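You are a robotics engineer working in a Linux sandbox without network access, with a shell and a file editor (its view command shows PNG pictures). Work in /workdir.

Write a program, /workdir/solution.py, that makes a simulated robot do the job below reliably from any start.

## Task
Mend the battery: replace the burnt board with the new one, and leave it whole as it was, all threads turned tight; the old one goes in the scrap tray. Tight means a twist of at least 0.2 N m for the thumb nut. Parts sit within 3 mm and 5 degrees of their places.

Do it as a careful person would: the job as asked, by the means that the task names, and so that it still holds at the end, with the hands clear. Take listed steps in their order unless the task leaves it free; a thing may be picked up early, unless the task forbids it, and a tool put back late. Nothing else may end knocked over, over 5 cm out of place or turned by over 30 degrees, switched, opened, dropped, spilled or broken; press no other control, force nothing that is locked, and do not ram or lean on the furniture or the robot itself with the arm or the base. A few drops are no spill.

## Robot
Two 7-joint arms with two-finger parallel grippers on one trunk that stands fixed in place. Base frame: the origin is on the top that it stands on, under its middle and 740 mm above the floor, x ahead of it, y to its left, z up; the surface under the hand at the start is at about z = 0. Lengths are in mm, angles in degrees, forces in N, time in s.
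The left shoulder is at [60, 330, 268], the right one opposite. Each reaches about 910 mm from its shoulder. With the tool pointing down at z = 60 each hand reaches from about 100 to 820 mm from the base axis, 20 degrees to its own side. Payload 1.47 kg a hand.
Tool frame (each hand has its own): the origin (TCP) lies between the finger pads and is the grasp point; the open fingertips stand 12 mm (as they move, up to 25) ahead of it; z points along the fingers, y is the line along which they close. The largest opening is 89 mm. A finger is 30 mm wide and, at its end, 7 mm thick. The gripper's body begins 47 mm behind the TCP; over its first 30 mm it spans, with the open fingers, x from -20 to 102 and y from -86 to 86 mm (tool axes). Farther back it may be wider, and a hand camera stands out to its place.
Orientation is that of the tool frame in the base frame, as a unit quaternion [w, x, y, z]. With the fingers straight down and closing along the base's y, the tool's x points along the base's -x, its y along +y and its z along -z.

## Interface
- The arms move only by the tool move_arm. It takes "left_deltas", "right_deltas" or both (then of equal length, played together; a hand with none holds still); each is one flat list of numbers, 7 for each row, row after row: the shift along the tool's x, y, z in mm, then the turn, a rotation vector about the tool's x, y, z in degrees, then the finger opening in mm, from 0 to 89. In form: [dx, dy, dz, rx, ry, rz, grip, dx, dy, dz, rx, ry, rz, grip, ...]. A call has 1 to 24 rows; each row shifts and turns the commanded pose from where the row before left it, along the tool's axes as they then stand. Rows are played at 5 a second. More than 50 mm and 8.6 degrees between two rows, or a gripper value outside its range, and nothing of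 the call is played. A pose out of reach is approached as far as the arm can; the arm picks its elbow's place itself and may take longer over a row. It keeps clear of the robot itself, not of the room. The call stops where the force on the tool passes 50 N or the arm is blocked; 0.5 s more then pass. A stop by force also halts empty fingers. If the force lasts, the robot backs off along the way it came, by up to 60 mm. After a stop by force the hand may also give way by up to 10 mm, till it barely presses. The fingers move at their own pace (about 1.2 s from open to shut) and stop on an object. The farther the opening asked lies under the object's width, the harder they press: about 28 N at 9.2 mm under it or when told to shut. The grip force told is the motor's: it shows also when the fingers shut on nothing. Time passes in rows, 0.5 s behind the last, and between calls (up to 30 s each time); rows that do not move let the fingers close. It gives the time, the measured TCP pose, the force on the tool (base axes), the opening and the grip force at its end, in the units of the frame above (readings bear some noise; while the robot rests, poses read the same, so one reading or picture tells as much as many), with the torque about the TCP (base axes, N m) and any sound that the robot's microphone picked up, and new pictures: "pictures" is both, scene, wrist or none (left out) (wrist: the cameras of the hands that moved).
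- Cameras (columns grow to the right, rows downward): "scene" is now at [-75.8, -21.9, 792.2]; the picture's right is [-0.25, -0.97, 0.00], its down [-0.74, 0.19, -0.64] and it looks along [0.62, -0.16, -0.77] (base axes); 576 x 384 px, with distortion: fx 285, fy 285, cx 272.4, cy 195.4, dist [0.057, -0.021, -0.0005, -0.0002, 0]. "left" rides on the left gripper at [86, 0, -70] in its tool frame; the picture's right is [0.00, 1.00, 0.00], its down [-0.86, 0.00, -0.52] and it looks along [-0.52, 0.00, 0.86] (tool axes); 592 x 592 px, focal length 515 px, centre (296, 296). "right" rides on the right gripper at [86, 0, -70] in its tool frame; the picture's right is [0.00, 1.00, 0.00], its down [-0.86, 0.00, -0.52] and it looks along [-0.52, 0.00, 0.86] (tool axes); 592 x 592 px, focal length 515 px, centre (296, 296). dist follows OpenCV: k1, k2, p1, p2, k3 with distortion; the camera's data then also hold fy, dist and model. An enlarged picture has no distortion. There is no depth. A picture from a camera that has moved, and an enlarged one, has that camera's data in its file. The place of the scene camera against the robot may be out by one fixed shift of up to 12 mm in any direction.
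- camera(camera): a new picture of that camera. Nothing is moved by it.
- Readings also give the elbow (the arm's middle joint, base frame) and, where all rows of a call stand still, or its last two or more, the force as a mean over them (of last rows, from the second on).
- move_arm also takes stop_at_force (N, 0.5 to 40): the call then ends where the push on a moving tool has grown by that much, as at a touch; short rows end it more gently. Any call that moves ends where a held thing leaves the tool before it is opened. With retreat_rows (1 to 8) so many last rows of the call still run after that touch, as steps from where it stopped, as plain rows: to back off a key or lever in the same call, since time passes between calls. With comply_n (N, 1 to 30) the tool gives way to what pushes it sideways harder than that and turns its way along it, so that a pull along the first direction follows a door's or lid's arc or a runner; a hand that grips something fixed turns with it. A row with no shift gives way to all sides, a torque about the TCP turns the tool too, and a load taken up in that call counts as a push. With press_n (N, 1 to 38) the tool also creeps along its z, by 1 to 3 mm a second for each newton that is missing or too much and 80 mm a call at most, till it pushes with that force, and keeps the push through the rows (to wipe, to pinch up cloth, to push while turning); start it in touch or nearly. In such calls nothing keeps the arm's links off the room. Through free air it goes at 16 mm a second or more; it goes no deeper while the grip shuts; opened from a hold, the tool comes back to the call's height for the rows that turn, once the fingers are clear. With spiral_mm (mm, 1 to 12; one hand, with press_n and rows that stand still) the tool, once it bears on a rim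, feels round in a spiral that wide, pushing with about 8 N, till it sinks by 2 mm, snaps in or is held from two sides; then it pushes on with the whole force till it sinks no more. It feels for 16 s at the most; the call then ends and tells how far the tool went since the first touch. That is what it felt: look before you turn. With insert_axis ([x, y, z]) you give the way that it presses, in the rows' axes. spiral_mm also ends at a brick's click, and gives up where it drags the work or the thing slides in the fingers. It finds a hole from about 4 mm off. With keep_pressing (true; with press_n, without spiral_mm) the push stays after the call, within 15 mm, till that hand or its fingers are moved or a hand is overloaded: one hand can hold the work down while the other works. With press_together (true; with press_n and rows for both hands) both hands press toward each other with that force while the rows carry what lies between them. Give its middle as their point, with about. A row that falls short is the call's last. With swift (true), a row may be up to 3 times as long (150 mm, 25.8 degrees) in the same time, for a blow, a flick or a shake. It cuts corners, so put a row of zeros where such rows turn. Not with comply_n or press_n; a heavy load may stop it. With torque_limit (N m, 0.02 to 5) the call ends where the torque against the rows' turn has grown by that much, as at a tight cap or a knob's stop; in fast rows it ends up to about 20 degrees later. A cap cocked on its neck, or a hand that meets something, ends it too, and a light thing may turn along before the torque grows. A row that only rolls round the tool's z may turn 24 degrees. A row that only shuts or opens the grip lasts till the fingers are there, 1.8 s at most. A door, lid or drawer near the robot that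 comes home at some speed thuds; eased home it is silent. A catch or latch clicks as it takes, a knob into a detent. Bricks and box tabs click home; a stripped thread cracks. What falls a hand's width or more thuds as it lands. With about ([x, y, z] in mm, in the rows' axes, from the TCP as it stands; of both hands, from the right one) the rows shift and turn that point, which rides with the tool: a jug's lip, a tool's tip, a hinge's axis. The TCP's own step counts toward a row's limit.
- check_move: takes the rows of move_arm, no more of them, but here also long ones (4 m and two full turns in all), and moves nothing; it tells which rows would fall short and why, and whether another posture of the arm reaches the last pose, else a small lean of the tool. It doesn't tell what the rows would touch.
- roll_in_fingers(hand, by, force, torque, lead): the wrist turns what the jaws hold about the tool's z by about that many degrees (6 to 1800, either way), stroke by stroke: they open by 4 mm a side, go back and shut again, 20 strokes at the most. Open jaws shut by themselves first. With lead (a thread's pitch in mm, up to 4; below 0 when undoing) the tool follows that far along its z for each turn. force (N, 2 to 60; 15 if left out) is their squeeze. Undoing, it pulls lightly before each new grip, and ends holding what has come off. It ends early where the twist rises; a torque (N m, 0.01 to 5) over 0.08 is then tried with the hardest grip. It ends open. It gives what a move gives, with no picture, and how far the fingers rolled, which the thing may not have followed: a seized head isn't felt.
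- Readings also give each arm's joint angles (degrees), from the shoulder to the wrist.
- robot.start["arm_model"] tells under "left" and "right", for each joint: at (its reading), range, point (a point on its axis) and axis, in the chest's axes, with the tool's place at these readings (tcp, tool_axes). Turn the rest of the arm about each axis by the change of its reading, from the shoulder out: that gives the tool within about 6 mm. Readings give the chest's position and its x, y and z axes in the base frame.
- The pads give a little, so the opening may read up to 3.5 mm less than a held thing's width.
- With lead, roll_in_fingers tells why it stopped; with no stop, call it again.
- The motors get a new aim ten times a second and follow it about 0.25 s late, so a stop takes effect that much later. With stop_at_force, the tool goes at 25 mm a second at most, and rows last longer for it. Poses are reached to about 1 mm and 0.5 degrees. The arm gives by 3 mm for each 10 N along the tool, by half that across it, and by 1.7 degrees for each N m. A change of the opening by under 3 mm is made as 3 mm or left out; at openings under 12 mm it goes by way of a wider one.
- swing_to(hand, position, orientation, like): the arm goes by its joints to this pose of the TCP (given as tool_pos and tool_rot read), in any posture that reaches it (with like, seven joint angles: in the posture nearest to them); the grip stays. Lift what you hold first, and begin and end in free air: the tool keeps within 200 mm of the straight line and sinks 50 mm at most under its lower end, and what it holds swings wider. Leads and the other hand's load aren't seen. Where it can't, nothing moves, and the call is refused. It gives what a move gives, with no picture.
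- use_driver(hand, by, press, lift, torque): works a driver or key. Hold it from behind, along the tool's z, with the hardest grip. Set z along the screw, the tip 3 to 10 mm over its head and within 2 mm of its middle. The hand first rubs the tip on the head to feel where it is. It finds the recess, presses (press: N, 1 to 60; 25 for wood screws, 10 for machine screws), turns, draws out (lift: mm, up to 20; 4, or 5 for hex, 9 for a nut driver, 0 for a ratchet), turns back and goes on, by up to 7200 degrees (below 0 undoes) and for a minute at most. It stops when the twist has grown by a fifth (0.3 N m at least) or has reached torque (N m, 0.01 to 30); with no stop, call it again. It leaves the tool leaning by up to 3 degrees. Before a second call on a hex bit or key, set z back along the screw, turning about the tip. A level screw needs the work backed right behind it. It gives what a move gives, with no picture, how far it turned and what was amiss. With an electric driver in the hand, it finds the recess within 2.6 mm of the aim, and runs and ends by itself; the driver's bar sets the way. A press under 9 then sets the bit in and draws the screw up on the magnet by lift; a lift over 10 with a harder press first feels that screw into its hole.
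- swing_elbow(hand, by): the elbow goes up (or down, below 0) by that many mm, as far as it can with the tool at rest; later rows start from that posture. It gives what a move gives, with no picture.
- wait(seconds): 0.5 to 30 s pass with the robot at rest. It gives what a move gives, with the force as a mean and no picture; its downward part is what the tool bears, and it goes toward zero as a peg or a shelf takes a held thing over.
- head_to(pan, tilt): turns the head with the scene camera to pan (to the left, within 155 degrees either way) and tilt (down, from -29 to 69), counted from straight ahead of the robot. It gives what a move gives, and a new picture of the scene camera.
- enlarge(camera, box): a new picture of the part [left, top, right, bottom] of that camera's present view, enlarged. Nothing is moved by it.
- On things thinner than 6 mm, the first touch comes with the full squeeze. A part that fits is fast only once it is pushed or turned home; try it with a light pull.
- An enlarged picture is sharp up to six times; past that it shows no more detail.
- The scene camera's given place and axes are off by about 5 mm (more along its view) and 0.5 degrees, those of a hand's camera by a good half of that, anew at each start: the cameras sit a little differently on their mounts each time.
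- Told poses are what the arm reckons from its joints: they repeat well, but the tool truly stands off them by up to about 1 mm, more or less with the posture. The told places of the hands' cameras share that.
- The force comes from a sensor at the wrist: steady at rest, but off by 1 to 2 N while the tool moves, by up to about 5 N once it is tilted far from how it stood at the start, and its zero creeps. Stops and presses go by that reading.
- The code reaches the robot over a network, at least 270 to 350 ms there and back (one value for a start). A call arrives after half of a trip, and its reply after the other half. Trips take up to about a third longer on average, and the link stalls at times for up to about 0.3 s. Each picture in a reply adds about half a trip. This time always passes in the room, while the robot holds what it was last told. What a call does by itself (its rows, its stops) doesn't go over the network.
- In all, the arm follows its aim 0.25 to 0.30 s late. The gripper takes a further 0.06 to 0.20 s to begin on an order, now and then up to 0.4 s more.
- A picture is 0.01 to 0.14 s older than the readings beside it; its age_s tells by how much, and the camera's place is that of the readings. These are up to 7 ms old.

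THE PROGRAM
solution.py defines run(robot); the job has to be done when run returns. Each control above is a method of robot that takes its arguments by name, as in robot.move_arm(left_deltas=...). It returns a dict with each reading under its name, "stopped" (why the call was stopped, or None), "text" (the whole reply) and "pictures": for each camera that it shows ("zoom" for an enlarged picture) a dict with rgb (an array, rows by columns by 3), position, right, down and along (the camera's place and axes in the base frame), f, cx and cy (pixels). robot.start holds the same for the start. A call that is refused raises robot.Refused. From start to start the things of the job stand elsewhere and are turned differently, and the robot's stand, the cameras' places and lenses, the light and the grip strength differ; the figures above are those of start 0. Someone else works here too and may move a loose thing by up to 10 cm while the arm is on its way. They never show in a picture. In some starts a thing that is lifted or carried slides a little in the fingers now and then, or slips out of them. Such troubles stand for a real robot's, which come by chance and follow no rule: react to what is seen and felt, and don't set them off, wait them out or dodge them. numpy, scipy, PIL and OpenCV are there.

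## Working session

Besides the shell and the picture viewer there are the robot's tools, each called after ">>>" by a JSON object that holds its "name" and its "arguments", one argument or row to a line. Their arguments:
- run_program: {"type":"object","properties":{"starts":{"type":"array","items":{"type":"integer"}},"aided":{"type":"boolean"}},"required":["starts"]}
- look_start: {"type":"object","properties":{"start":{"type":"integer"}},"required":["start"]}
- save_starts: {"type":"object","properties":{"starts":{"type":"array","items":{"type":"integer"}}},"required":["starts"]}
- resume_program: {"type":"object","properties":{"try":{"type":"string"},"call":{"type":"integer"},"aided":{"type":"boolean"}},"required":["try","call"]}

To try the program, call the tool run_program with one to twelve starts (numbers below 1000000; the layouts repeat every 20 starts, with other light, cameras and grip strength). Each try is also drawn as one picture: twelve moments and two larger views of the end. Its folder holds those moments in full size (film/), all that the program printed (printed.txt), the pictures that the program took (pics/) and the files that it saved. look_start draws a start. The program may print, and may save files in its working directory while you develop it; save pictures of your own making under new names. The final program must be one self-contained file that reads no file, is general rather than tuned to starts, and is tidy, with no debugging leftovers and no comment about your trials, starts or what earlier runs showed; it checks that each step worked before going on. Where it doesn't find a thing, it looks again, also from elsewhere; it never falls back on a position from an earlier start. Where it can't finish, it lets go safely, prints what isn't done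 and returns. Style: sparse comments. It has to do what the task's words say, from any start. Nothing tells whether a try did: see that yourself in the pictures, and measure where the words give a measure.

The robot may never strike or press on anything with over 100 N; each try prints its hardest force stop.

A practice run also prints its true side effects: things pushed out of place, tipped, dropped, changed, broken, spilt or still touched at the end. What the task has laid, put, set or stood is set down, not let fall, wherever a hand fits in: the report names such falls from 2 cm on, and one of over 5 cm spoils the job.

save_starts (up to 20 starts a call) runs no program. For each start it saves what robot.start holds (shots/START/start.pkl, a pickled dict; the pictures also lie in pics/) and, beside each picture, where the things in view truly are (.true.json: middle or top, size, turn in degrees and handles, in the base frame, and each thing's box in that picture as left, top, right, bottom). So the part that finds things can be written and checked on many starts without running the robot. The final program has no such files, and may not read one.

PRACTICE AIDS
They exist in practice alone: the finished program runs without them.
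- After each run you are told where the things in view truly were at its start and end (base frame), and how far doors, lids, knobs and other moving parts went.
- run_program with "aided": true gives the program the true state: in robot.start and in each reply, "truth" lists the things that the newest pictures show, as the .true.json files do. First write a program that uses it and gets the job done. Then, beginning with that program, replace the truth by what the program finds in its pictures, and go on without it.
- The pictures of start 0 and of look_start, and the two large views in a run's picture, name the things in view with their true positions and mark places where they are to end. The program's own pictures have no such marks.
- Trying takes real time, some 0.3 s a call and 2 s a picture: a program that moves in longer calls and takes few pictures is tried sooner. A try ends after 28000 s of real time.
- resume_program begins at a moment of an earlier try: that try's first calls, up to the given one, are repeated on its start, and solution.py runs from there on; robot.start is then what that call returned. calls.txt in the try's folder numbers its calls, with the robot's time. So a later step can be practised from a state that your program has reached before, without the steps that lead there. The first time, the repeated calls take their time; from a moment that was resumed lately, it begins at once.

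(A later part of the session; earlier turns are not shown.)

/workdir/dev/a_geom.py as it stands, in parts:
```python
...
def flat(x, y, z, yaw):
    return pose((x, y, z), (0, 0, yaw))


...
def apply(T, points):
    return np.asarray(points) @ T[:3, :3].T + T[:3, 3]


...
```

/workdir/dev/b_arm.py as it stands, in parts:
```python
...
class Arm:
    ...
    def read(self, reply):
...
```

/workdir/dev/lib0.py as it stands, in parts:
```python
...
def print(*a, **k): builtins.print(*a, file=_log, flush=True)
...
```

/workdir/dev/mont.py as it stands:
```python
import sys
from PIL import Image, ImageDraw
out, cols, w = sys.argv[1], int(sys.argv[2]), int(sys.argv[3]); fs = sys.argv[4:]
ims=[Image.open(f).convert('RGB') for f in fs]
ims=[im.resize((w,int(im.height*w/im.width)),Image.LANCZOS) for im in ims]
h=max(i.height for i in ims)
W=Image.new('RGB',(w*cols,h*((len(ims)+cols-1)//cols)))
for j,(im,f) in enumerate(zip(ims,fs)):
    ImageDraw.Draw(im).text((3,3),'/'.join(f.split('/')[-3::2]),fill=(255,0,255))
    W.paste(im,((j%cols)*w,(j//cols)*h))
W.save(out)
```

View /workdir/tmp/m1.png

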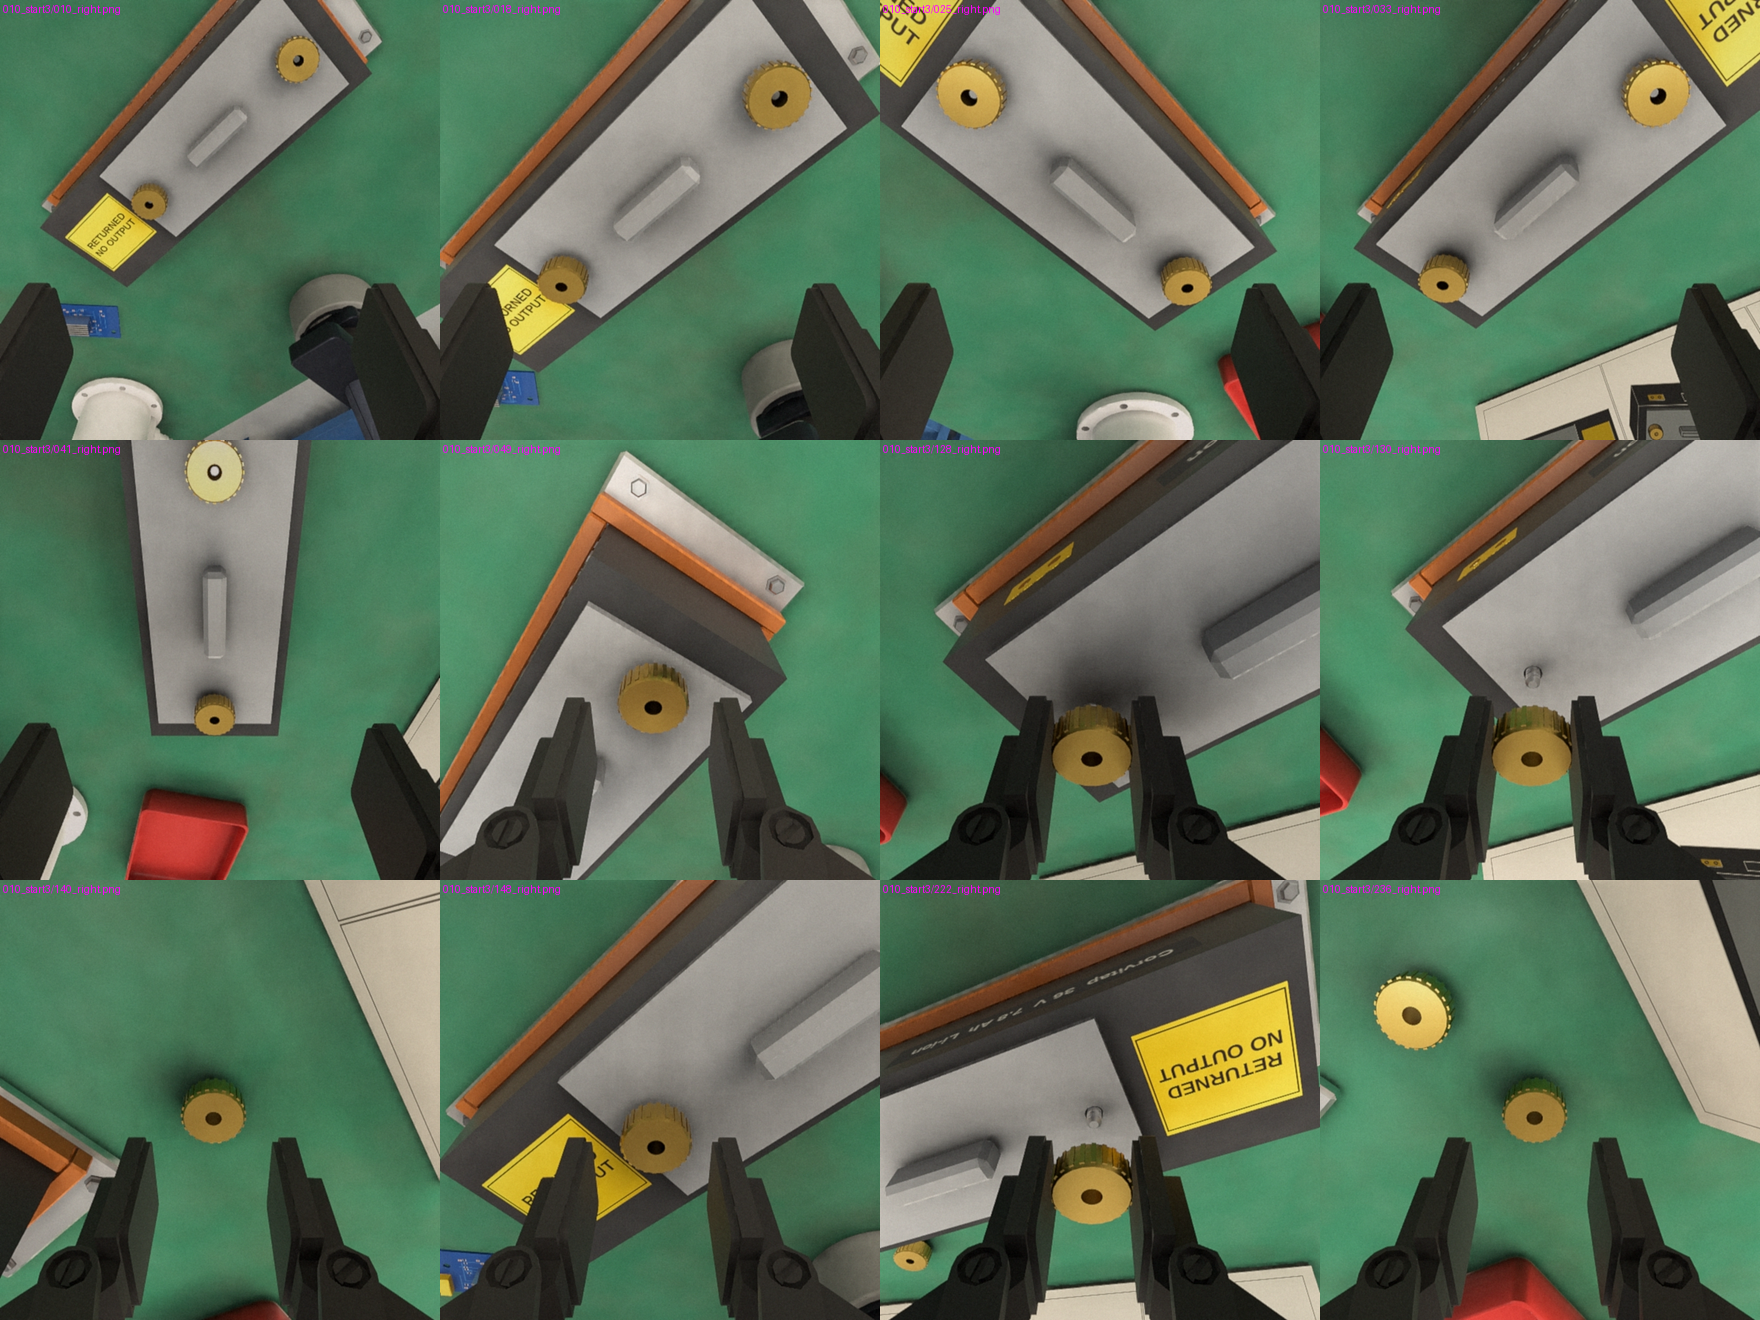

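View /workdir/tmp/m2.png

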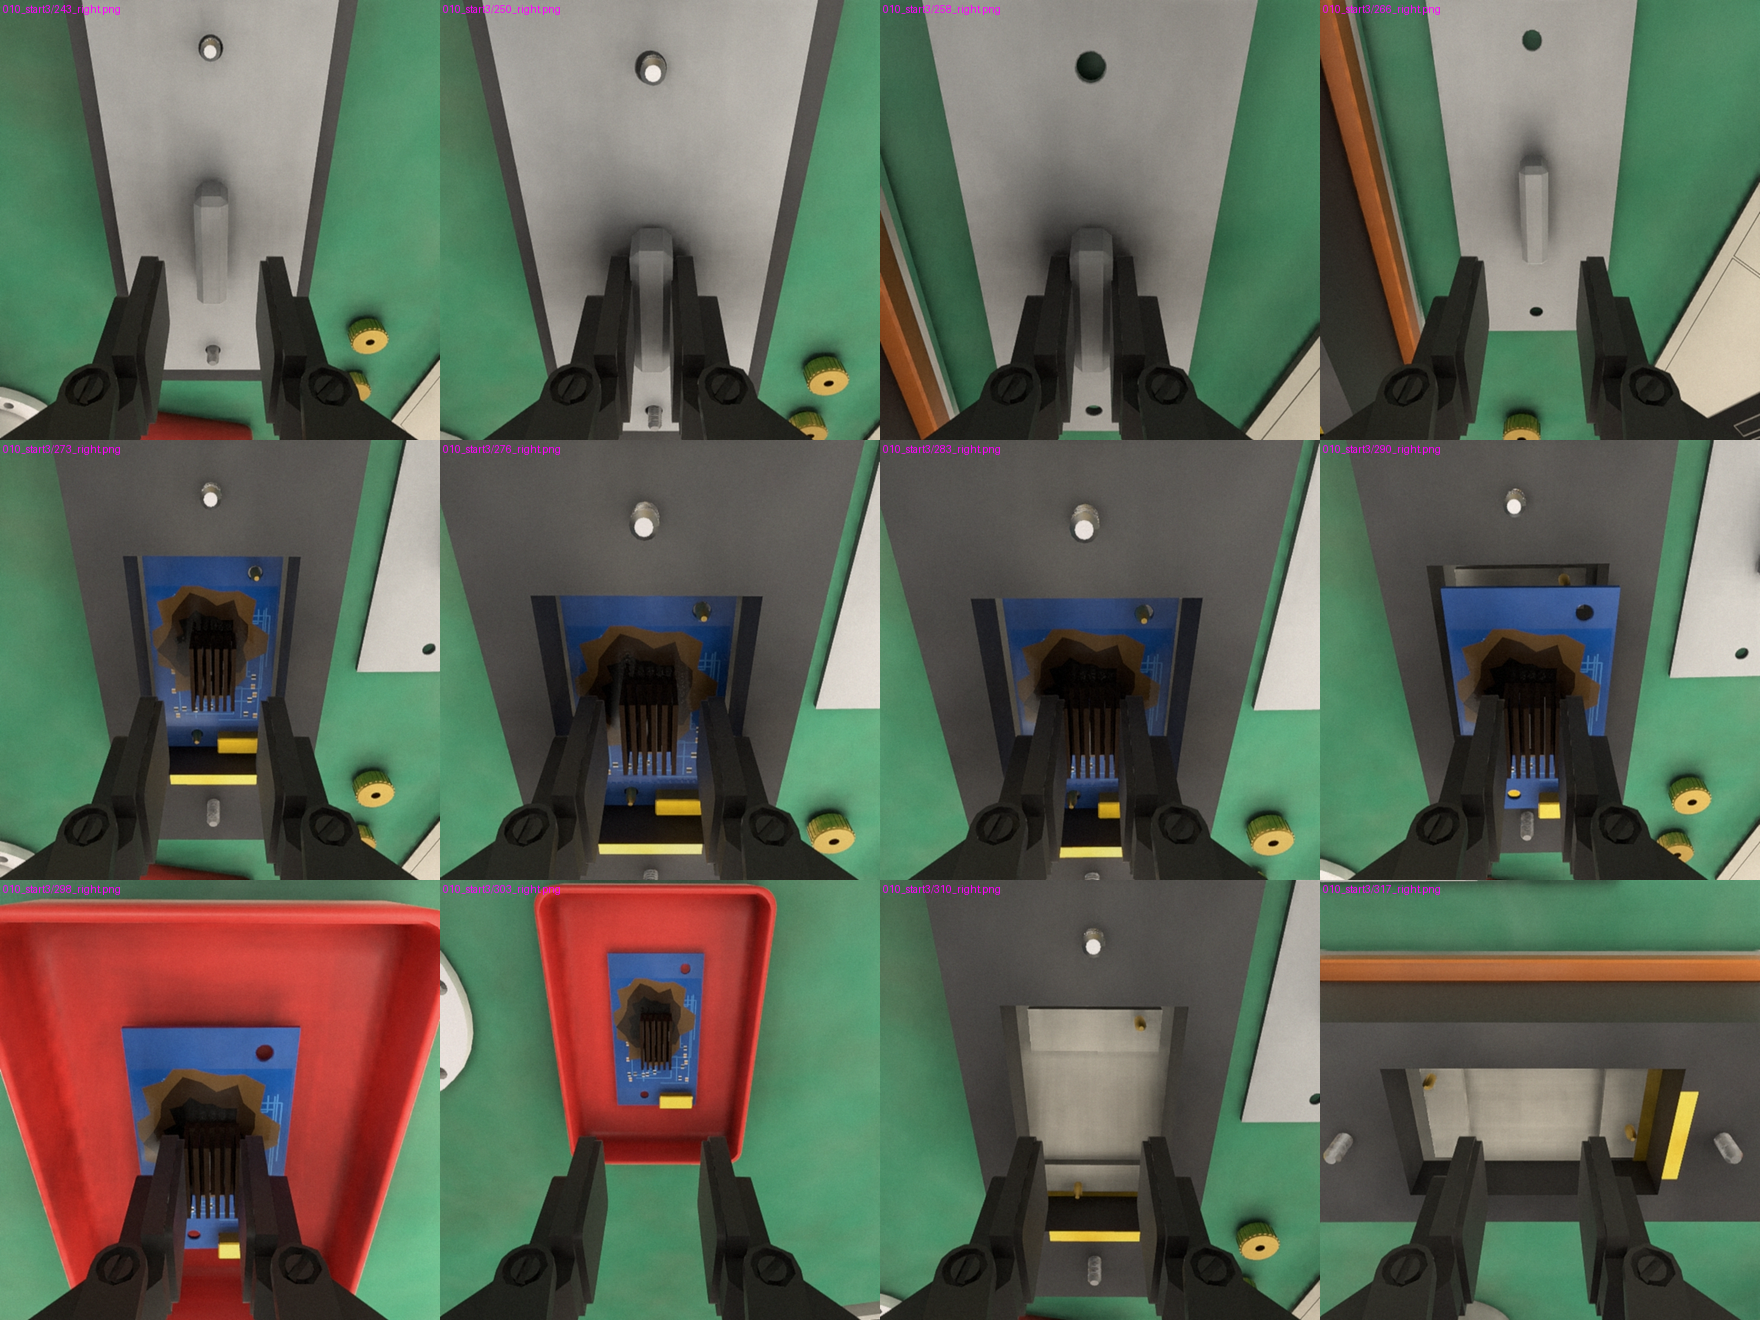

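View /workdir/tmp/m3.png

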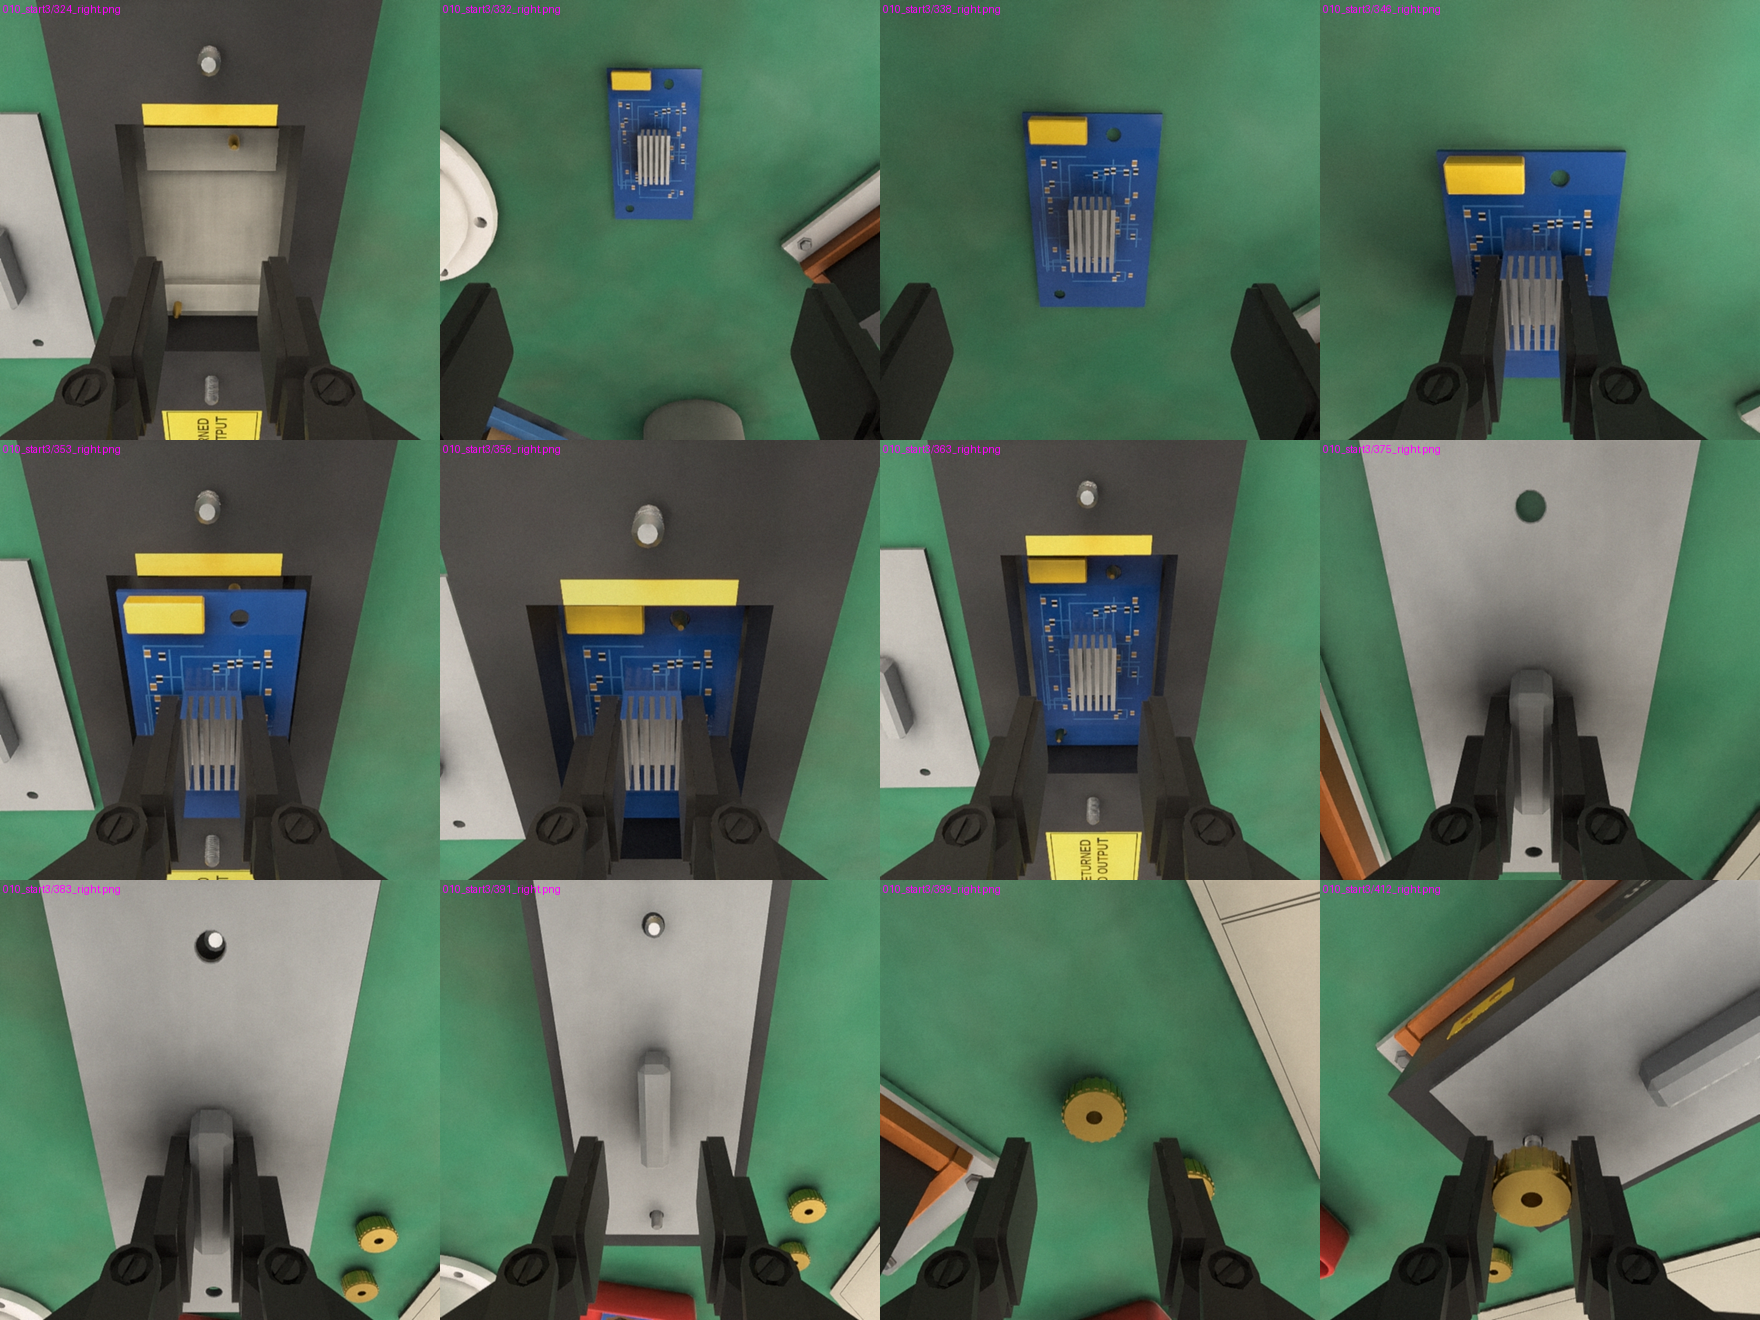

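```bash
cd /workdir; cat shots/3/pics/000_scene.true.json; echo; grep -n "^      T" runs/010_start3/log.txt | cut -c1-200 | awk 'NR%6==1' | head -40; grep -n "camer" runs/010_start3/log.txt | cut -c1-40 | head -3; cat dev/ortho.py; cat shots/3/pics/000_scene.json; python3 -c "
import pickle;d=pickle.load(open('shots/3/start.pkl','rb'));print({k:(v if k not in('pictures','text','arm_model') else '...') for k,v in d.items()});print({k:(v if k!='rgb' else v.shape) for k,v in d['pictures']['scene'].items()});print(d['arm_model'])"
```

```text
{"time_s": 0.0, "things": [{"name": "new board", "centre": [197.0, 228.0, 8.0], "size": [96.0, 52.0, 16.0], "yaw": 42.0, "tilt": 0, "foot_top_z": [0.0, 16.0], "box": [183, 200, 215, 231]}, {"name": "service hatch", "centre": [260.0, -70.0, 79.0], "size": [170.0, 76.0, 21.0], "yaw": -90.0, "tilt": 0, "foot_top_z": [68.0, 89.0], "box": [263, 170, 320, 195]}, {"name": "thumb nut", "centre": [260.0, 0.0, 79.0], "size": [26.0, 26.0, 15.0], "yaw": -90.0, "tilt": 0, "foot_top_z": [72.0, 87.0], "box": [264, 177, 273, 186]}, {"name": "thumb nut", "centre": [260.0, -140.0, 79.0], "size": [26.0, 26.0, 15.0], "yaw": -90.0, "tilt": 0, "foot_top_z": [72.0, 87.0], "box": [310, 175, 319, 184]}, {"name": "scrap", "top": [223.0, -388.0, 4.0], "size": [154.0, 104.0], "yaw": -104.0}, {"name": "leaflet", "centre": [554.0, -131.0, 133.0], "size": [420.0, 193.0, 265.0], "yaw": -102.0, "tilt": 0, "foot_top_z": [0.0, 265.0], "box": [238, 35, 378, 147]}, {"name": "scooter pack", "centre": [260.0, -40.0, 44.0], "size": [260.0, 90.0, 72.0], "yaw": -90.0, "tilt": 0, "foot_top_z": [8.0, 80.0], "box": [239, 168, 325, 205]}, {"name": "scrap tray", "centre": [223.0, -388.0, 15.0], "size": [160.0, 110.0, 30.0], "yaw": -104.0, "tilt": 0, "foot_top_z": [0.0, 30.0], "box":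 [363, 174, 418, 212]}]}
45:      T (service,[260,-70,78],-90,0)
82:      T (thumbn,[260,-140,83],19,0)
114:      T (thumbn,[260,-140,86],-61,1)
126:      T (thumbn,[370,-200,131],-154,0)
153:      T (thumbn,[260,0,79],-84,0)
174:      T (thumbn,[260,0,81],149,0)
208:      T (thumbn,[260,0,84],-94,0)
231:      T (thumbn,[369,-259,131],-167,1)
260:      T (service,[259,-70,79],-90,0)
273:      T (service,[380,-20,20],-90,1)
306:      T (burntb,[261,-71,59],-90,0)
319:      T (burntb,[223,-390,103],-104,1)
376:      T (newboa,[198,228,110],42,0)
408:      T (service,[380,-20,11],-90,0)
423:      T (service,[260,-70,79],-90,0)
454:      T (thumbn,[259,-139,94],-55,0)
8:#8 camer R {'camera': 'right'}  taken
14:#14 camer R {'camera': 'right'}  take
20:#20 camer R {'camera': 'right'}  take
import pickle, numpy as np, cv2, sys
def proj(p, X):
    d = X - p['position']; x = d@p['right']; y = d@p['down']; z = d@p['along']
    z = np.where(z>1,z,np.nan); x=x/z; y=y/z
    if 'dist' in p:
        k1,k2,p1,p2,k3 = p['dist']; r2=x*x+y*y; g=1+k1*r2+k2*r2*r2+k3*r2**3
        g=np.where(r2<2.5,g,np.nan)
        x,y = x*g+2*p1*x*y+p2*(r2+2*x*x), y*g+p1*(r2+2*y*y)+2*p2*x*y
    return p['f']*x+p['cx'], p.get('fy',p['f'])*y+p['cy']
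out=[]
for i in map(int,sys.argv[1:]):
    p=pickle.load(open(f'shots/{i}/start.pkl','rb'))['pictures']['scene']
    s=3.5
    xs=np.arange(1400,-350,-s); ys=np.arange(1000,-1000,-s)
    X=np.stack([*np.meshgrid(xs,ys,indexing='ij'),np.zeros((len(xs),len(ys)))],-1)
    u,v=proj(p,X)
    im=cv2.remap(p['rgb'],np.nan_to_num(u,nan=-9).astype('f'),np.nan_to_num(v,nan=-9).astype('f'),cv2.INTER_LINEAR)
    for x in range(-200,1400,200):
        r=int((1400-x)/s); im[r,::4]=(255,255,0); cv2.putText(im,str(x),(0,r),0,.4,(255,0,255))
    for y in range(-800,1000,200):
        c=int((1000-y)/s); im[::4,c]=(255,255,0); cv2.putText(im,str(y),(c,10),0,.4,(255,0,255))
    cv2.putText(im,'S%d'%i,(5,490),0,.6,(255,0,255)); out.append(im)
cv2.imwrite('tmp/a.png',np.vstack([np.hstack(out[j:j+3]) for j in range(0,len(out),3)])[...,::-1])
{"position": [-94.5, -4.3, 770.7], "right": [-0.0641, -0.9979, 0.0], "down": [-0.912, 0.0586, -0.406], "along": [0.4052, -0.026, -0.9139], "f": 254.8, "cx": 272.4, "cy": 195.4, "fy": 254.7, "dist": [0.057, -0.021, -0.0005, -0.0002, 0], "model": "radial", "age_s": 0.04}{'stopped': None, 'text': '...', 'clock': 0.0, 'left_tool_pos': [381.4, 88.7, 342.5], 'left_tool_rot': [0.0, 0.0, 1.0, 0.0], 'left_force': [-0.1, 0.0, 0.0], 'left_moment': [0.01, -0.01, 0.0], 'left_finger_gap': 88.9, 'left_grip_force': 0.0, 'left_joint angles': [48.0, -15.1, -9.5, 113.6, -2.5, 81.3, -140.8], 'left_elbow': [49.1, 355.0, 564.0], 'right_tool_pos': [461.9, -312.0, 270.0], 'right_tool_rot': [0.0, 0.0, 1.0, 0.0], 'right_force': [0.0, 0.0, 0.1], 'right_moment': [0.0, -0.01, 0.0], 'right_finger_gap': 88.9, 'right_grip_force': 0.0, 'right_joint angles': [70.8, -29.9, -56.9, 123.7, -25.6, 75.2, -155.4], 'right_elbow': [61.8, -459.0, 536.0], 'chest position': [-0.1, 0.0, 267.8], 'chest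 axes': [[1.0, 0.0, 0.0], [0.0, 1.0, 0.0], [0.0, 0.0, 1.0]], 'head pan, tilt': [-3.7, 66.0], 'pictures': '...', 'arm_model': '...'}
{'position': array([-94.5,  -4.3, 770.7]), 'right': array([-0.0641, -0.9979,  0.    ]), 'down': array([-0.912 ,  0.0586, -0.406 ]), 'along': array([ 0.4052, -0.026 , -0.9139]), 'f': 254.8, 'cx': 272.4, 'cy': 195.4, 'fy': 254.7, 'dist': array([ 0.057 , -0.021 , -0.0005, -0.0002,  0.    ]), 'model': 'radial', 'age_s': 0.04, 'rgb': (384, 576, 3)}
{'left': {'at': [47.99, -15.09, -9.49, 113.6, -2.51, 81.27, -140.84], 'range': [[-175.0, 175.0], [-116.0, 118.0], [-175.0, 175.0], [-3.0, 181.0], [-175.0, 175.0], [-95.0, 178.0], [-175.0, 175.0]], 'point': [[60.0, 330.0, 0.0], [60.0, 330.0, 0.0], [9.0, 386.7, 282.9], [48.8, 355.3, 296.4], [322.4, 136.5, 321.1], [322.4, 136.5, 321.1], [381.4, 88.5, 224.2]], 'axis': [[0.0, 0.0, -1.0], [0.743, 0.6693, 0.0], [0.1742, -0.1934, -0.9655], [0.6263, 0.7784, -0.0429], [-0.7661, 0.6247, 0.1513], [0.6321, 0.7749, 0.0004], [-0.0006, 0.0, 1.0]], 'slides': [False, False, False, False, False, False, False], 'tcp': [381.5, 88.5, 74.4], 'tool_axes': [[-1.0, 0.0007, -0.0006], [0.0007, 1.0, 0.0], [0.0006, 0.0, -1.0]]}, 'right': {'at': [70.77, -29.85, -56.92, 123.68, -25.55, 75.24, -155.38], 'range': [[-175.0, 175.0], [-116.0, 118.0], [-175.0, 175.0], [-3.0, 181.0], [-175.0, 175.0], [-95.0, 178.0], [-175.0, 175.0]], 'point': [[60.0, -330.0, 0.0], [60.0, -330.0, 0.0], [12.0, -467.7, 254.2], [61.7, -458.7, 268.4], [392.9, -343.7, 248.7], [392.9, -343.7, 248.7], [462.0, -312.0, 151.7]], 'axis': [[0.0, 0.0, 1.0], [-0.9442, 0.3293, 0.0], [-0.1639, -0.47, 0.8673], [-0.276, 0.8659, 0.4171], [0.879, 0.4029, -0.2548], [-0.4167, 0.909, 0.0], [-0.0001, -0.0001, -1.0]], 'slides': [False, False, False, False, False, False, False], 'tcp':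 [462.0, -312.0, 1.9], 'tool_axes': [[-1.0, -0.0002, 0.0001], [-0.0002, 1.0, -0.0001], [-0.0001, -0.0001, -1.0]]}}
```

```bash
cd /workdir; python3 dev/mont.py tmp/s1.png 4 480 $(for i in 0 1 2 3 4 5 6 7 8 9 10 11 12 13 14 15 16 17 18 19; do echo shots/$i/pics/000_scene.png; done)
```

```text
(no output)
```

View /workdir/tmp/s1.png

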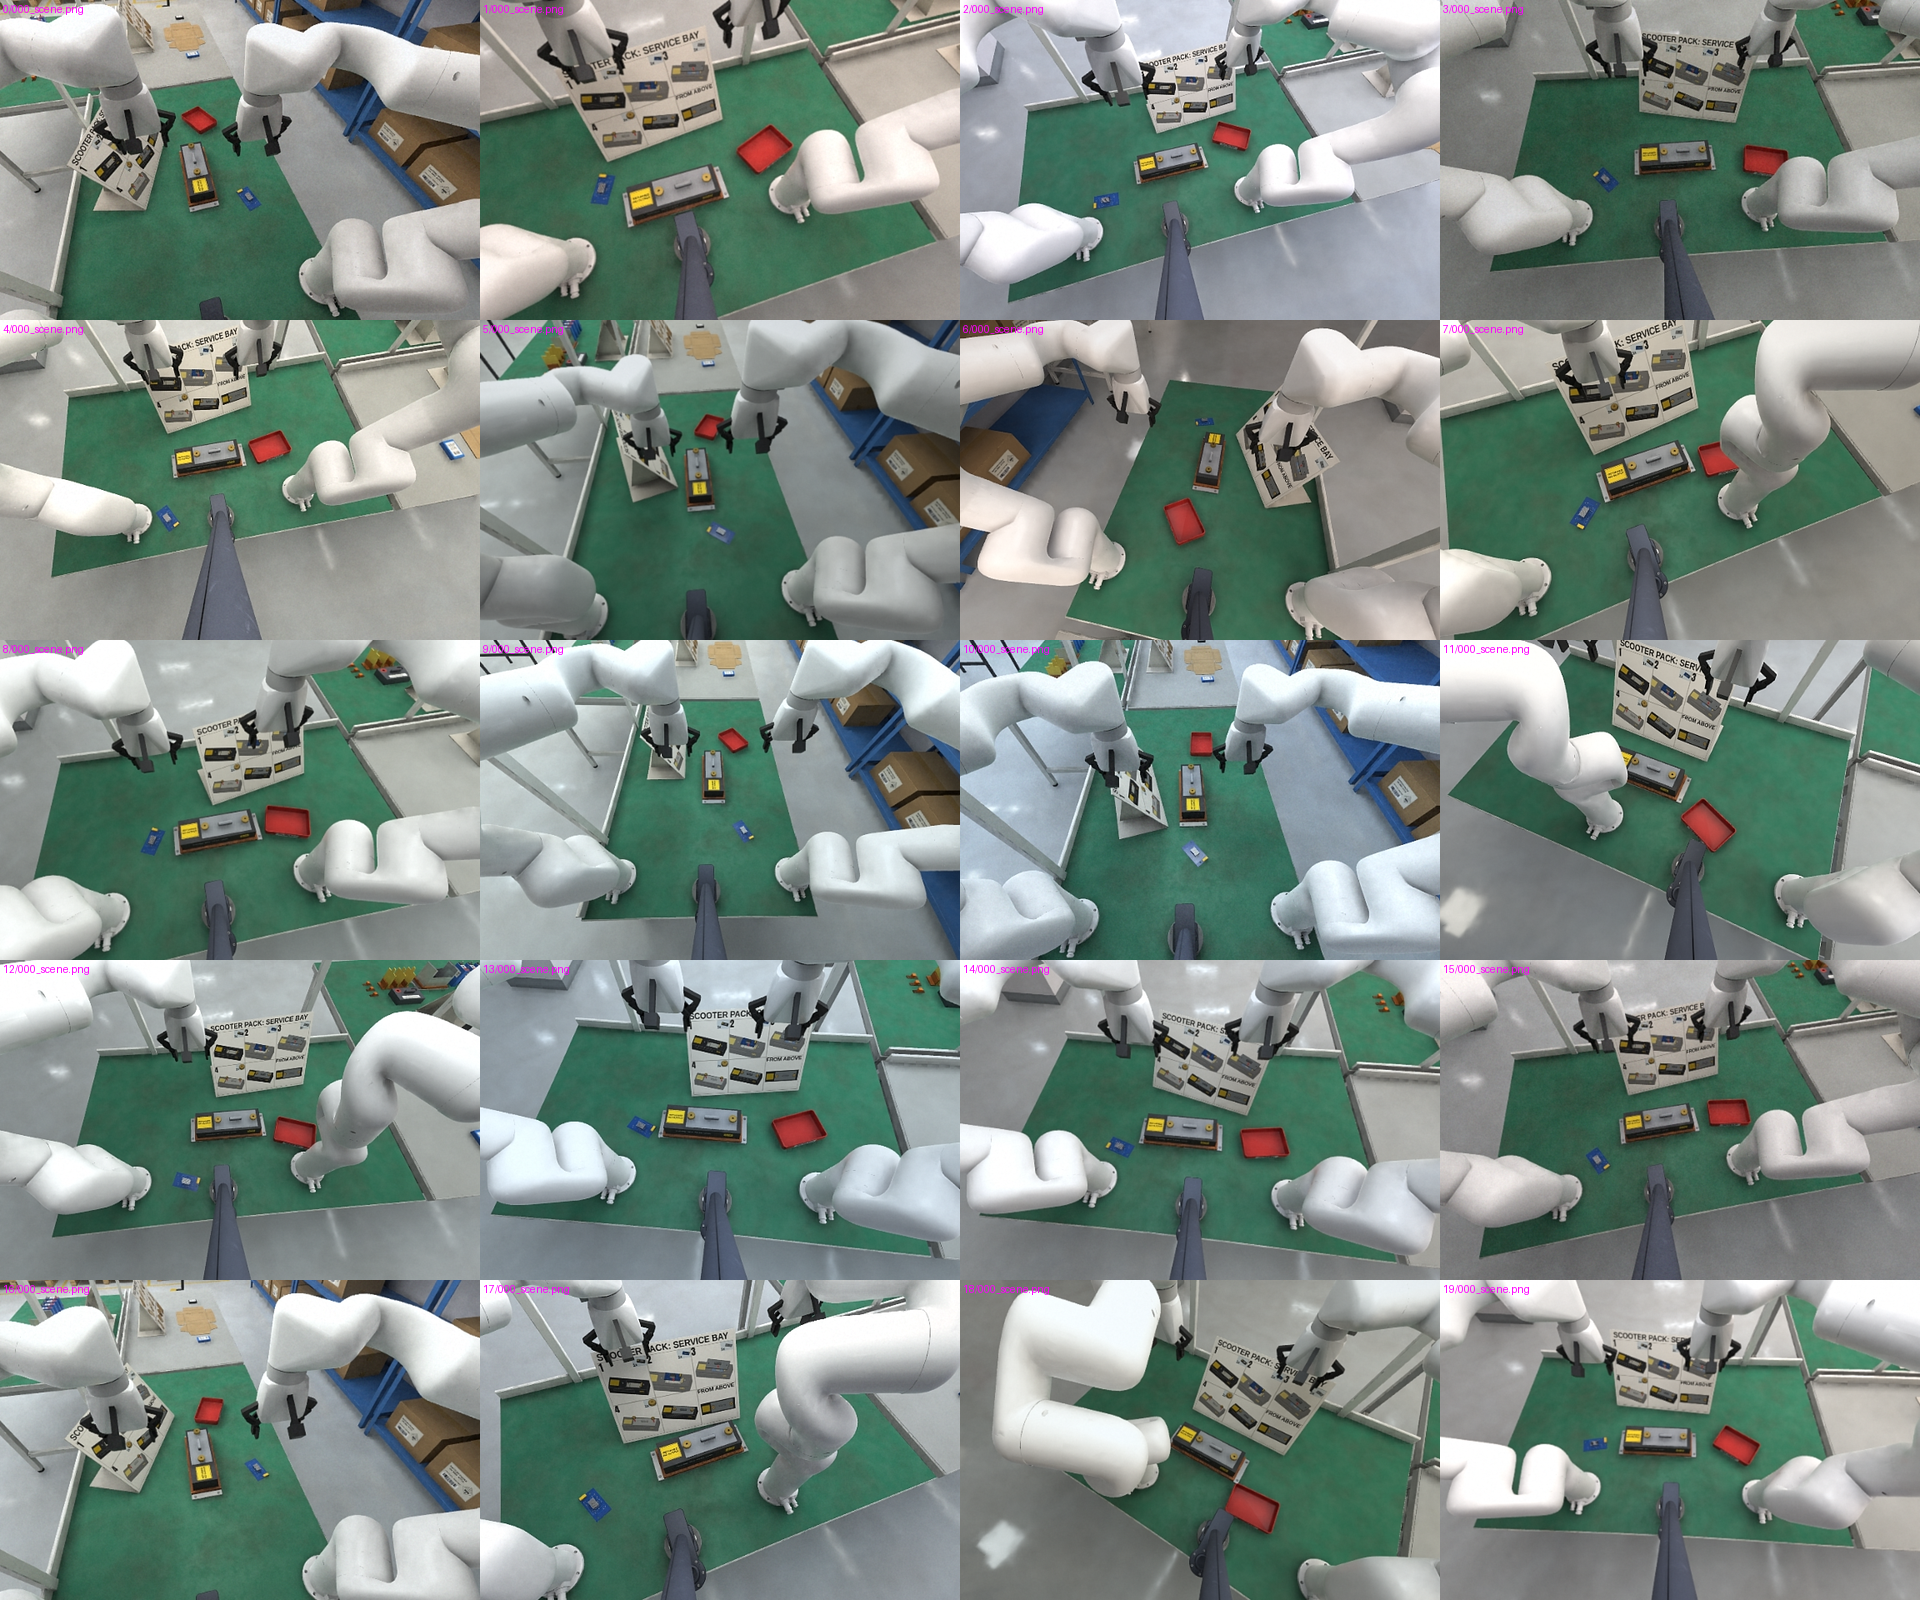

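```bash
cd /workdir; cat > dev/table.py <<'E'
import json,glob,pickle
def truth(i):
    th={}
    for f in glob.glob(f'/workdir/shots/{i}/pics/*.true.json'):
        for t in json.load(open(f))['things']:
            n=t['name']
            if n=='scrap': th.setdefault('scrap tray',dict(centre=t['top'],yaw=t['yaw']))
            elif n!='thumb nut': th[n]=t
    return th
if __name__=='__main__':
  for i in range(20):
    th=truth(i); d=pickle.load(open(f'shots/{i}/start.pkl','rb'))
    print(i,*['%s(%d,%d,%d)'%(k[:5],*th[k]['centre'][:2],th[k]['yaw']) if k in th else k[:5]+'?' for k in ('scooter pack','new board','scrap tray','leaflet')], 'L',[int(v) for v in d['left_tool_pos']],'R',[int(v) for v in d['right_tool_pos']], int(d['left_joint angles'][6]), int(d['right_joint angles'][6]))
E
python3 dev/table.py
cat > dev/rect.py <<'E'
import sys,json,numpy as np,cv2
sys.path.insert(0,'dev')
exec(open('dev/a_geom.py').read())
def rect(f,T,z,ur,vr,s=0.2):
    c=json.load(open(f+'.json')); im=cv2.imread(f+'.png')
    us=np.arange(ur[0],ur[1],s); vs=np.arange(vr[1],vr[0],-s)
    P=np.stack([*np.meshgrid(us,vs),np.full((len(vs),len(us)),z)],-1)
    d=apply(T,P)-c['position']; w=d@c['along']
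    o=cv2.remap(im,(c['f']*(d@c['right'])/w+c['cx']-.5).astype('f'),(c['f']*(d@c['down'])/w+c['cy']-.5).astype('f'),cv2.INTER_CUBIC)
    for u in range(int(np.ceil(ur[0]/10))*10,int(ur[1]),10):
        x=int((u-ur[0])/s); o[::6,x]=(255,0,255); cv2.putText(o,str(u),(x,10),0,.35,(255,255,255))
    for v in range(int(np.ceil(vr[0]/10))*10+10,int(vr[1]),10):
        y=int((vr[1]-v)/s); o[y,::6]=(255,0,255); cv2.putText(o,str(v),(0,y),0,.35,(255,255,255))
    return o
P='runs/010_start3/pics/'
pk=flat(260,-40,0,-90); bay=flat(260,-70,0,-90); nb=flat(197,228,0,42)
a=rect(P+'010_right',pk,68,(-140,140),(-55,55),.16)
b=rect(P+'317_right',bay,68,(-140,140),(-55,55),.16)
c=np.hstack([rect(P+'338_right',nb,2,(-70,70),(-45,45),.16),rect(P+'338_right',nb,16,(-70,70),(-45,45),.16)])
cv2.imwrite('tmp/a.png',np.vstack([a,b,c[:,:a.shape[1]]]))
E
python3 dev/rect.py
```

```text
0 scoot(540,-40,0) new b(386,-210,16) scrap(873,-109,27) leafl(661,206,-16) L [383, 75, 374] R [340, -193, 338] -141 -138
1 scoot(160,10,-90) new b(249,224,-23) scrap(226,-312,-69) leafl(458,0,-83) L [380, 92, 331] R [381, -260, 337] -143 -139
2 scoot(260,-40,-90) new b(170,247,87) scrap(327,-346,-123) leafl(555,-210,-84) L [317, 40, 376] R [439, -340, 272] -133 -154
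3 scoot(260,-40,-90) new b(197,228,42) scrap(223,-388,-104) leafl(554,-131,-102) L [381, 88, 342] R [461, -312, 270] -140 -155
4 scoot(260,10,-90) new b(43,207,-151) scrap(268,-262,-79) leafl(565,-12,-78) L [450, 106, 279] R [423, -185, 270] -150 -139
5 scoot(540,-40,0) new b(282,-103,54) scrap(875,-126,-29) leafl(679,201,17) L [453, 88, 270] R [352, -170, 368] -149 -138
6 scoot(560,40,180) new b(835,110,108) scrap(250,99,-146) leafl(604,-224,-160) L [460, 297, 290] R [370, -129, 329] -153 -149
7 scoot(260,-90,-90) new b(197,135,133) scrap(214,-356,-96) leafl(509,-139,-82) L [389, -43, 284] R [445, -493, 352] -131 148
8 scoot(260,-40,-90) new b(276,194,-26) scrap(252,-303,-108) leafl(518,-229,-79) L [378, 100, 303] R [332, -206, 369] -141 -137
9 scoot(540,-40,0) new b(242,-164,-152) scrap(806,-163,32) leafl? L [377, 101, 339] R [390, -247, 342] -142 -139
10 scoot(540,-40,0) new b(271,-40,-142) scrap(872,-102,-4) leafl(563,204,14) L [359, 154, 322] R [427, -177, 284] -144 -139
11 scoot(260,260,-90) new b? scrap(164,-11,-116) leafl(512,282,-92) L [407, 517, 312] R [384, 71, 344] 148 -128
12 scoot(260,-40,-90) new b(49,136,-108) scrap(204,-313,-110) leafl(532,-201,-85) L [385, 65, 301] R [255, -679, 300] -140 111
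13 scoot(260,60,-90) new b(241,285,-114) scrap(272,-278,-69) leafl(512,-76,-81) L [359, 153, 370] R [371, -124, 351] -139 -139
14 scoot(260,60,-90) new b(186,286,72) scrap(250,-250,-82) leafl(515,-17,-105) L [349, 177, 342] R [370, -127, 347] -138 -138
15 scoot(260,-40,-90) new b(157,210,-151) scrap(260,-329,-99) leafl(544,-130,-84) L [387, 59, 326] R [388, -250, 311] -140 -138
16 scoot(540,-40,0) new b(467,-246,-161) scrap(832,-117,-21) leafl(682,213,-21) L [373, 119, 359] R [323, -220, 371] -144 -137
17 scoot(260,-140,-90) new b(204,217,25) scrap? leafl(453,-125,-96) L [462, -17, 286] R [421, -482, 278] -137 144
18 scoot(260,160,-90) new b(224,428,-143) scrap(152,-72,-86) leafl(506,106,-91) L [346, 380, 334] R [463, 7, 308] 154 -138
19 scoot(260,60,-90) new b(246,323,-79) scrap(262,-259,-123) leafl(527,44,-94) L [384, 258, 287] R [382, -84, 317] -133 -141
```

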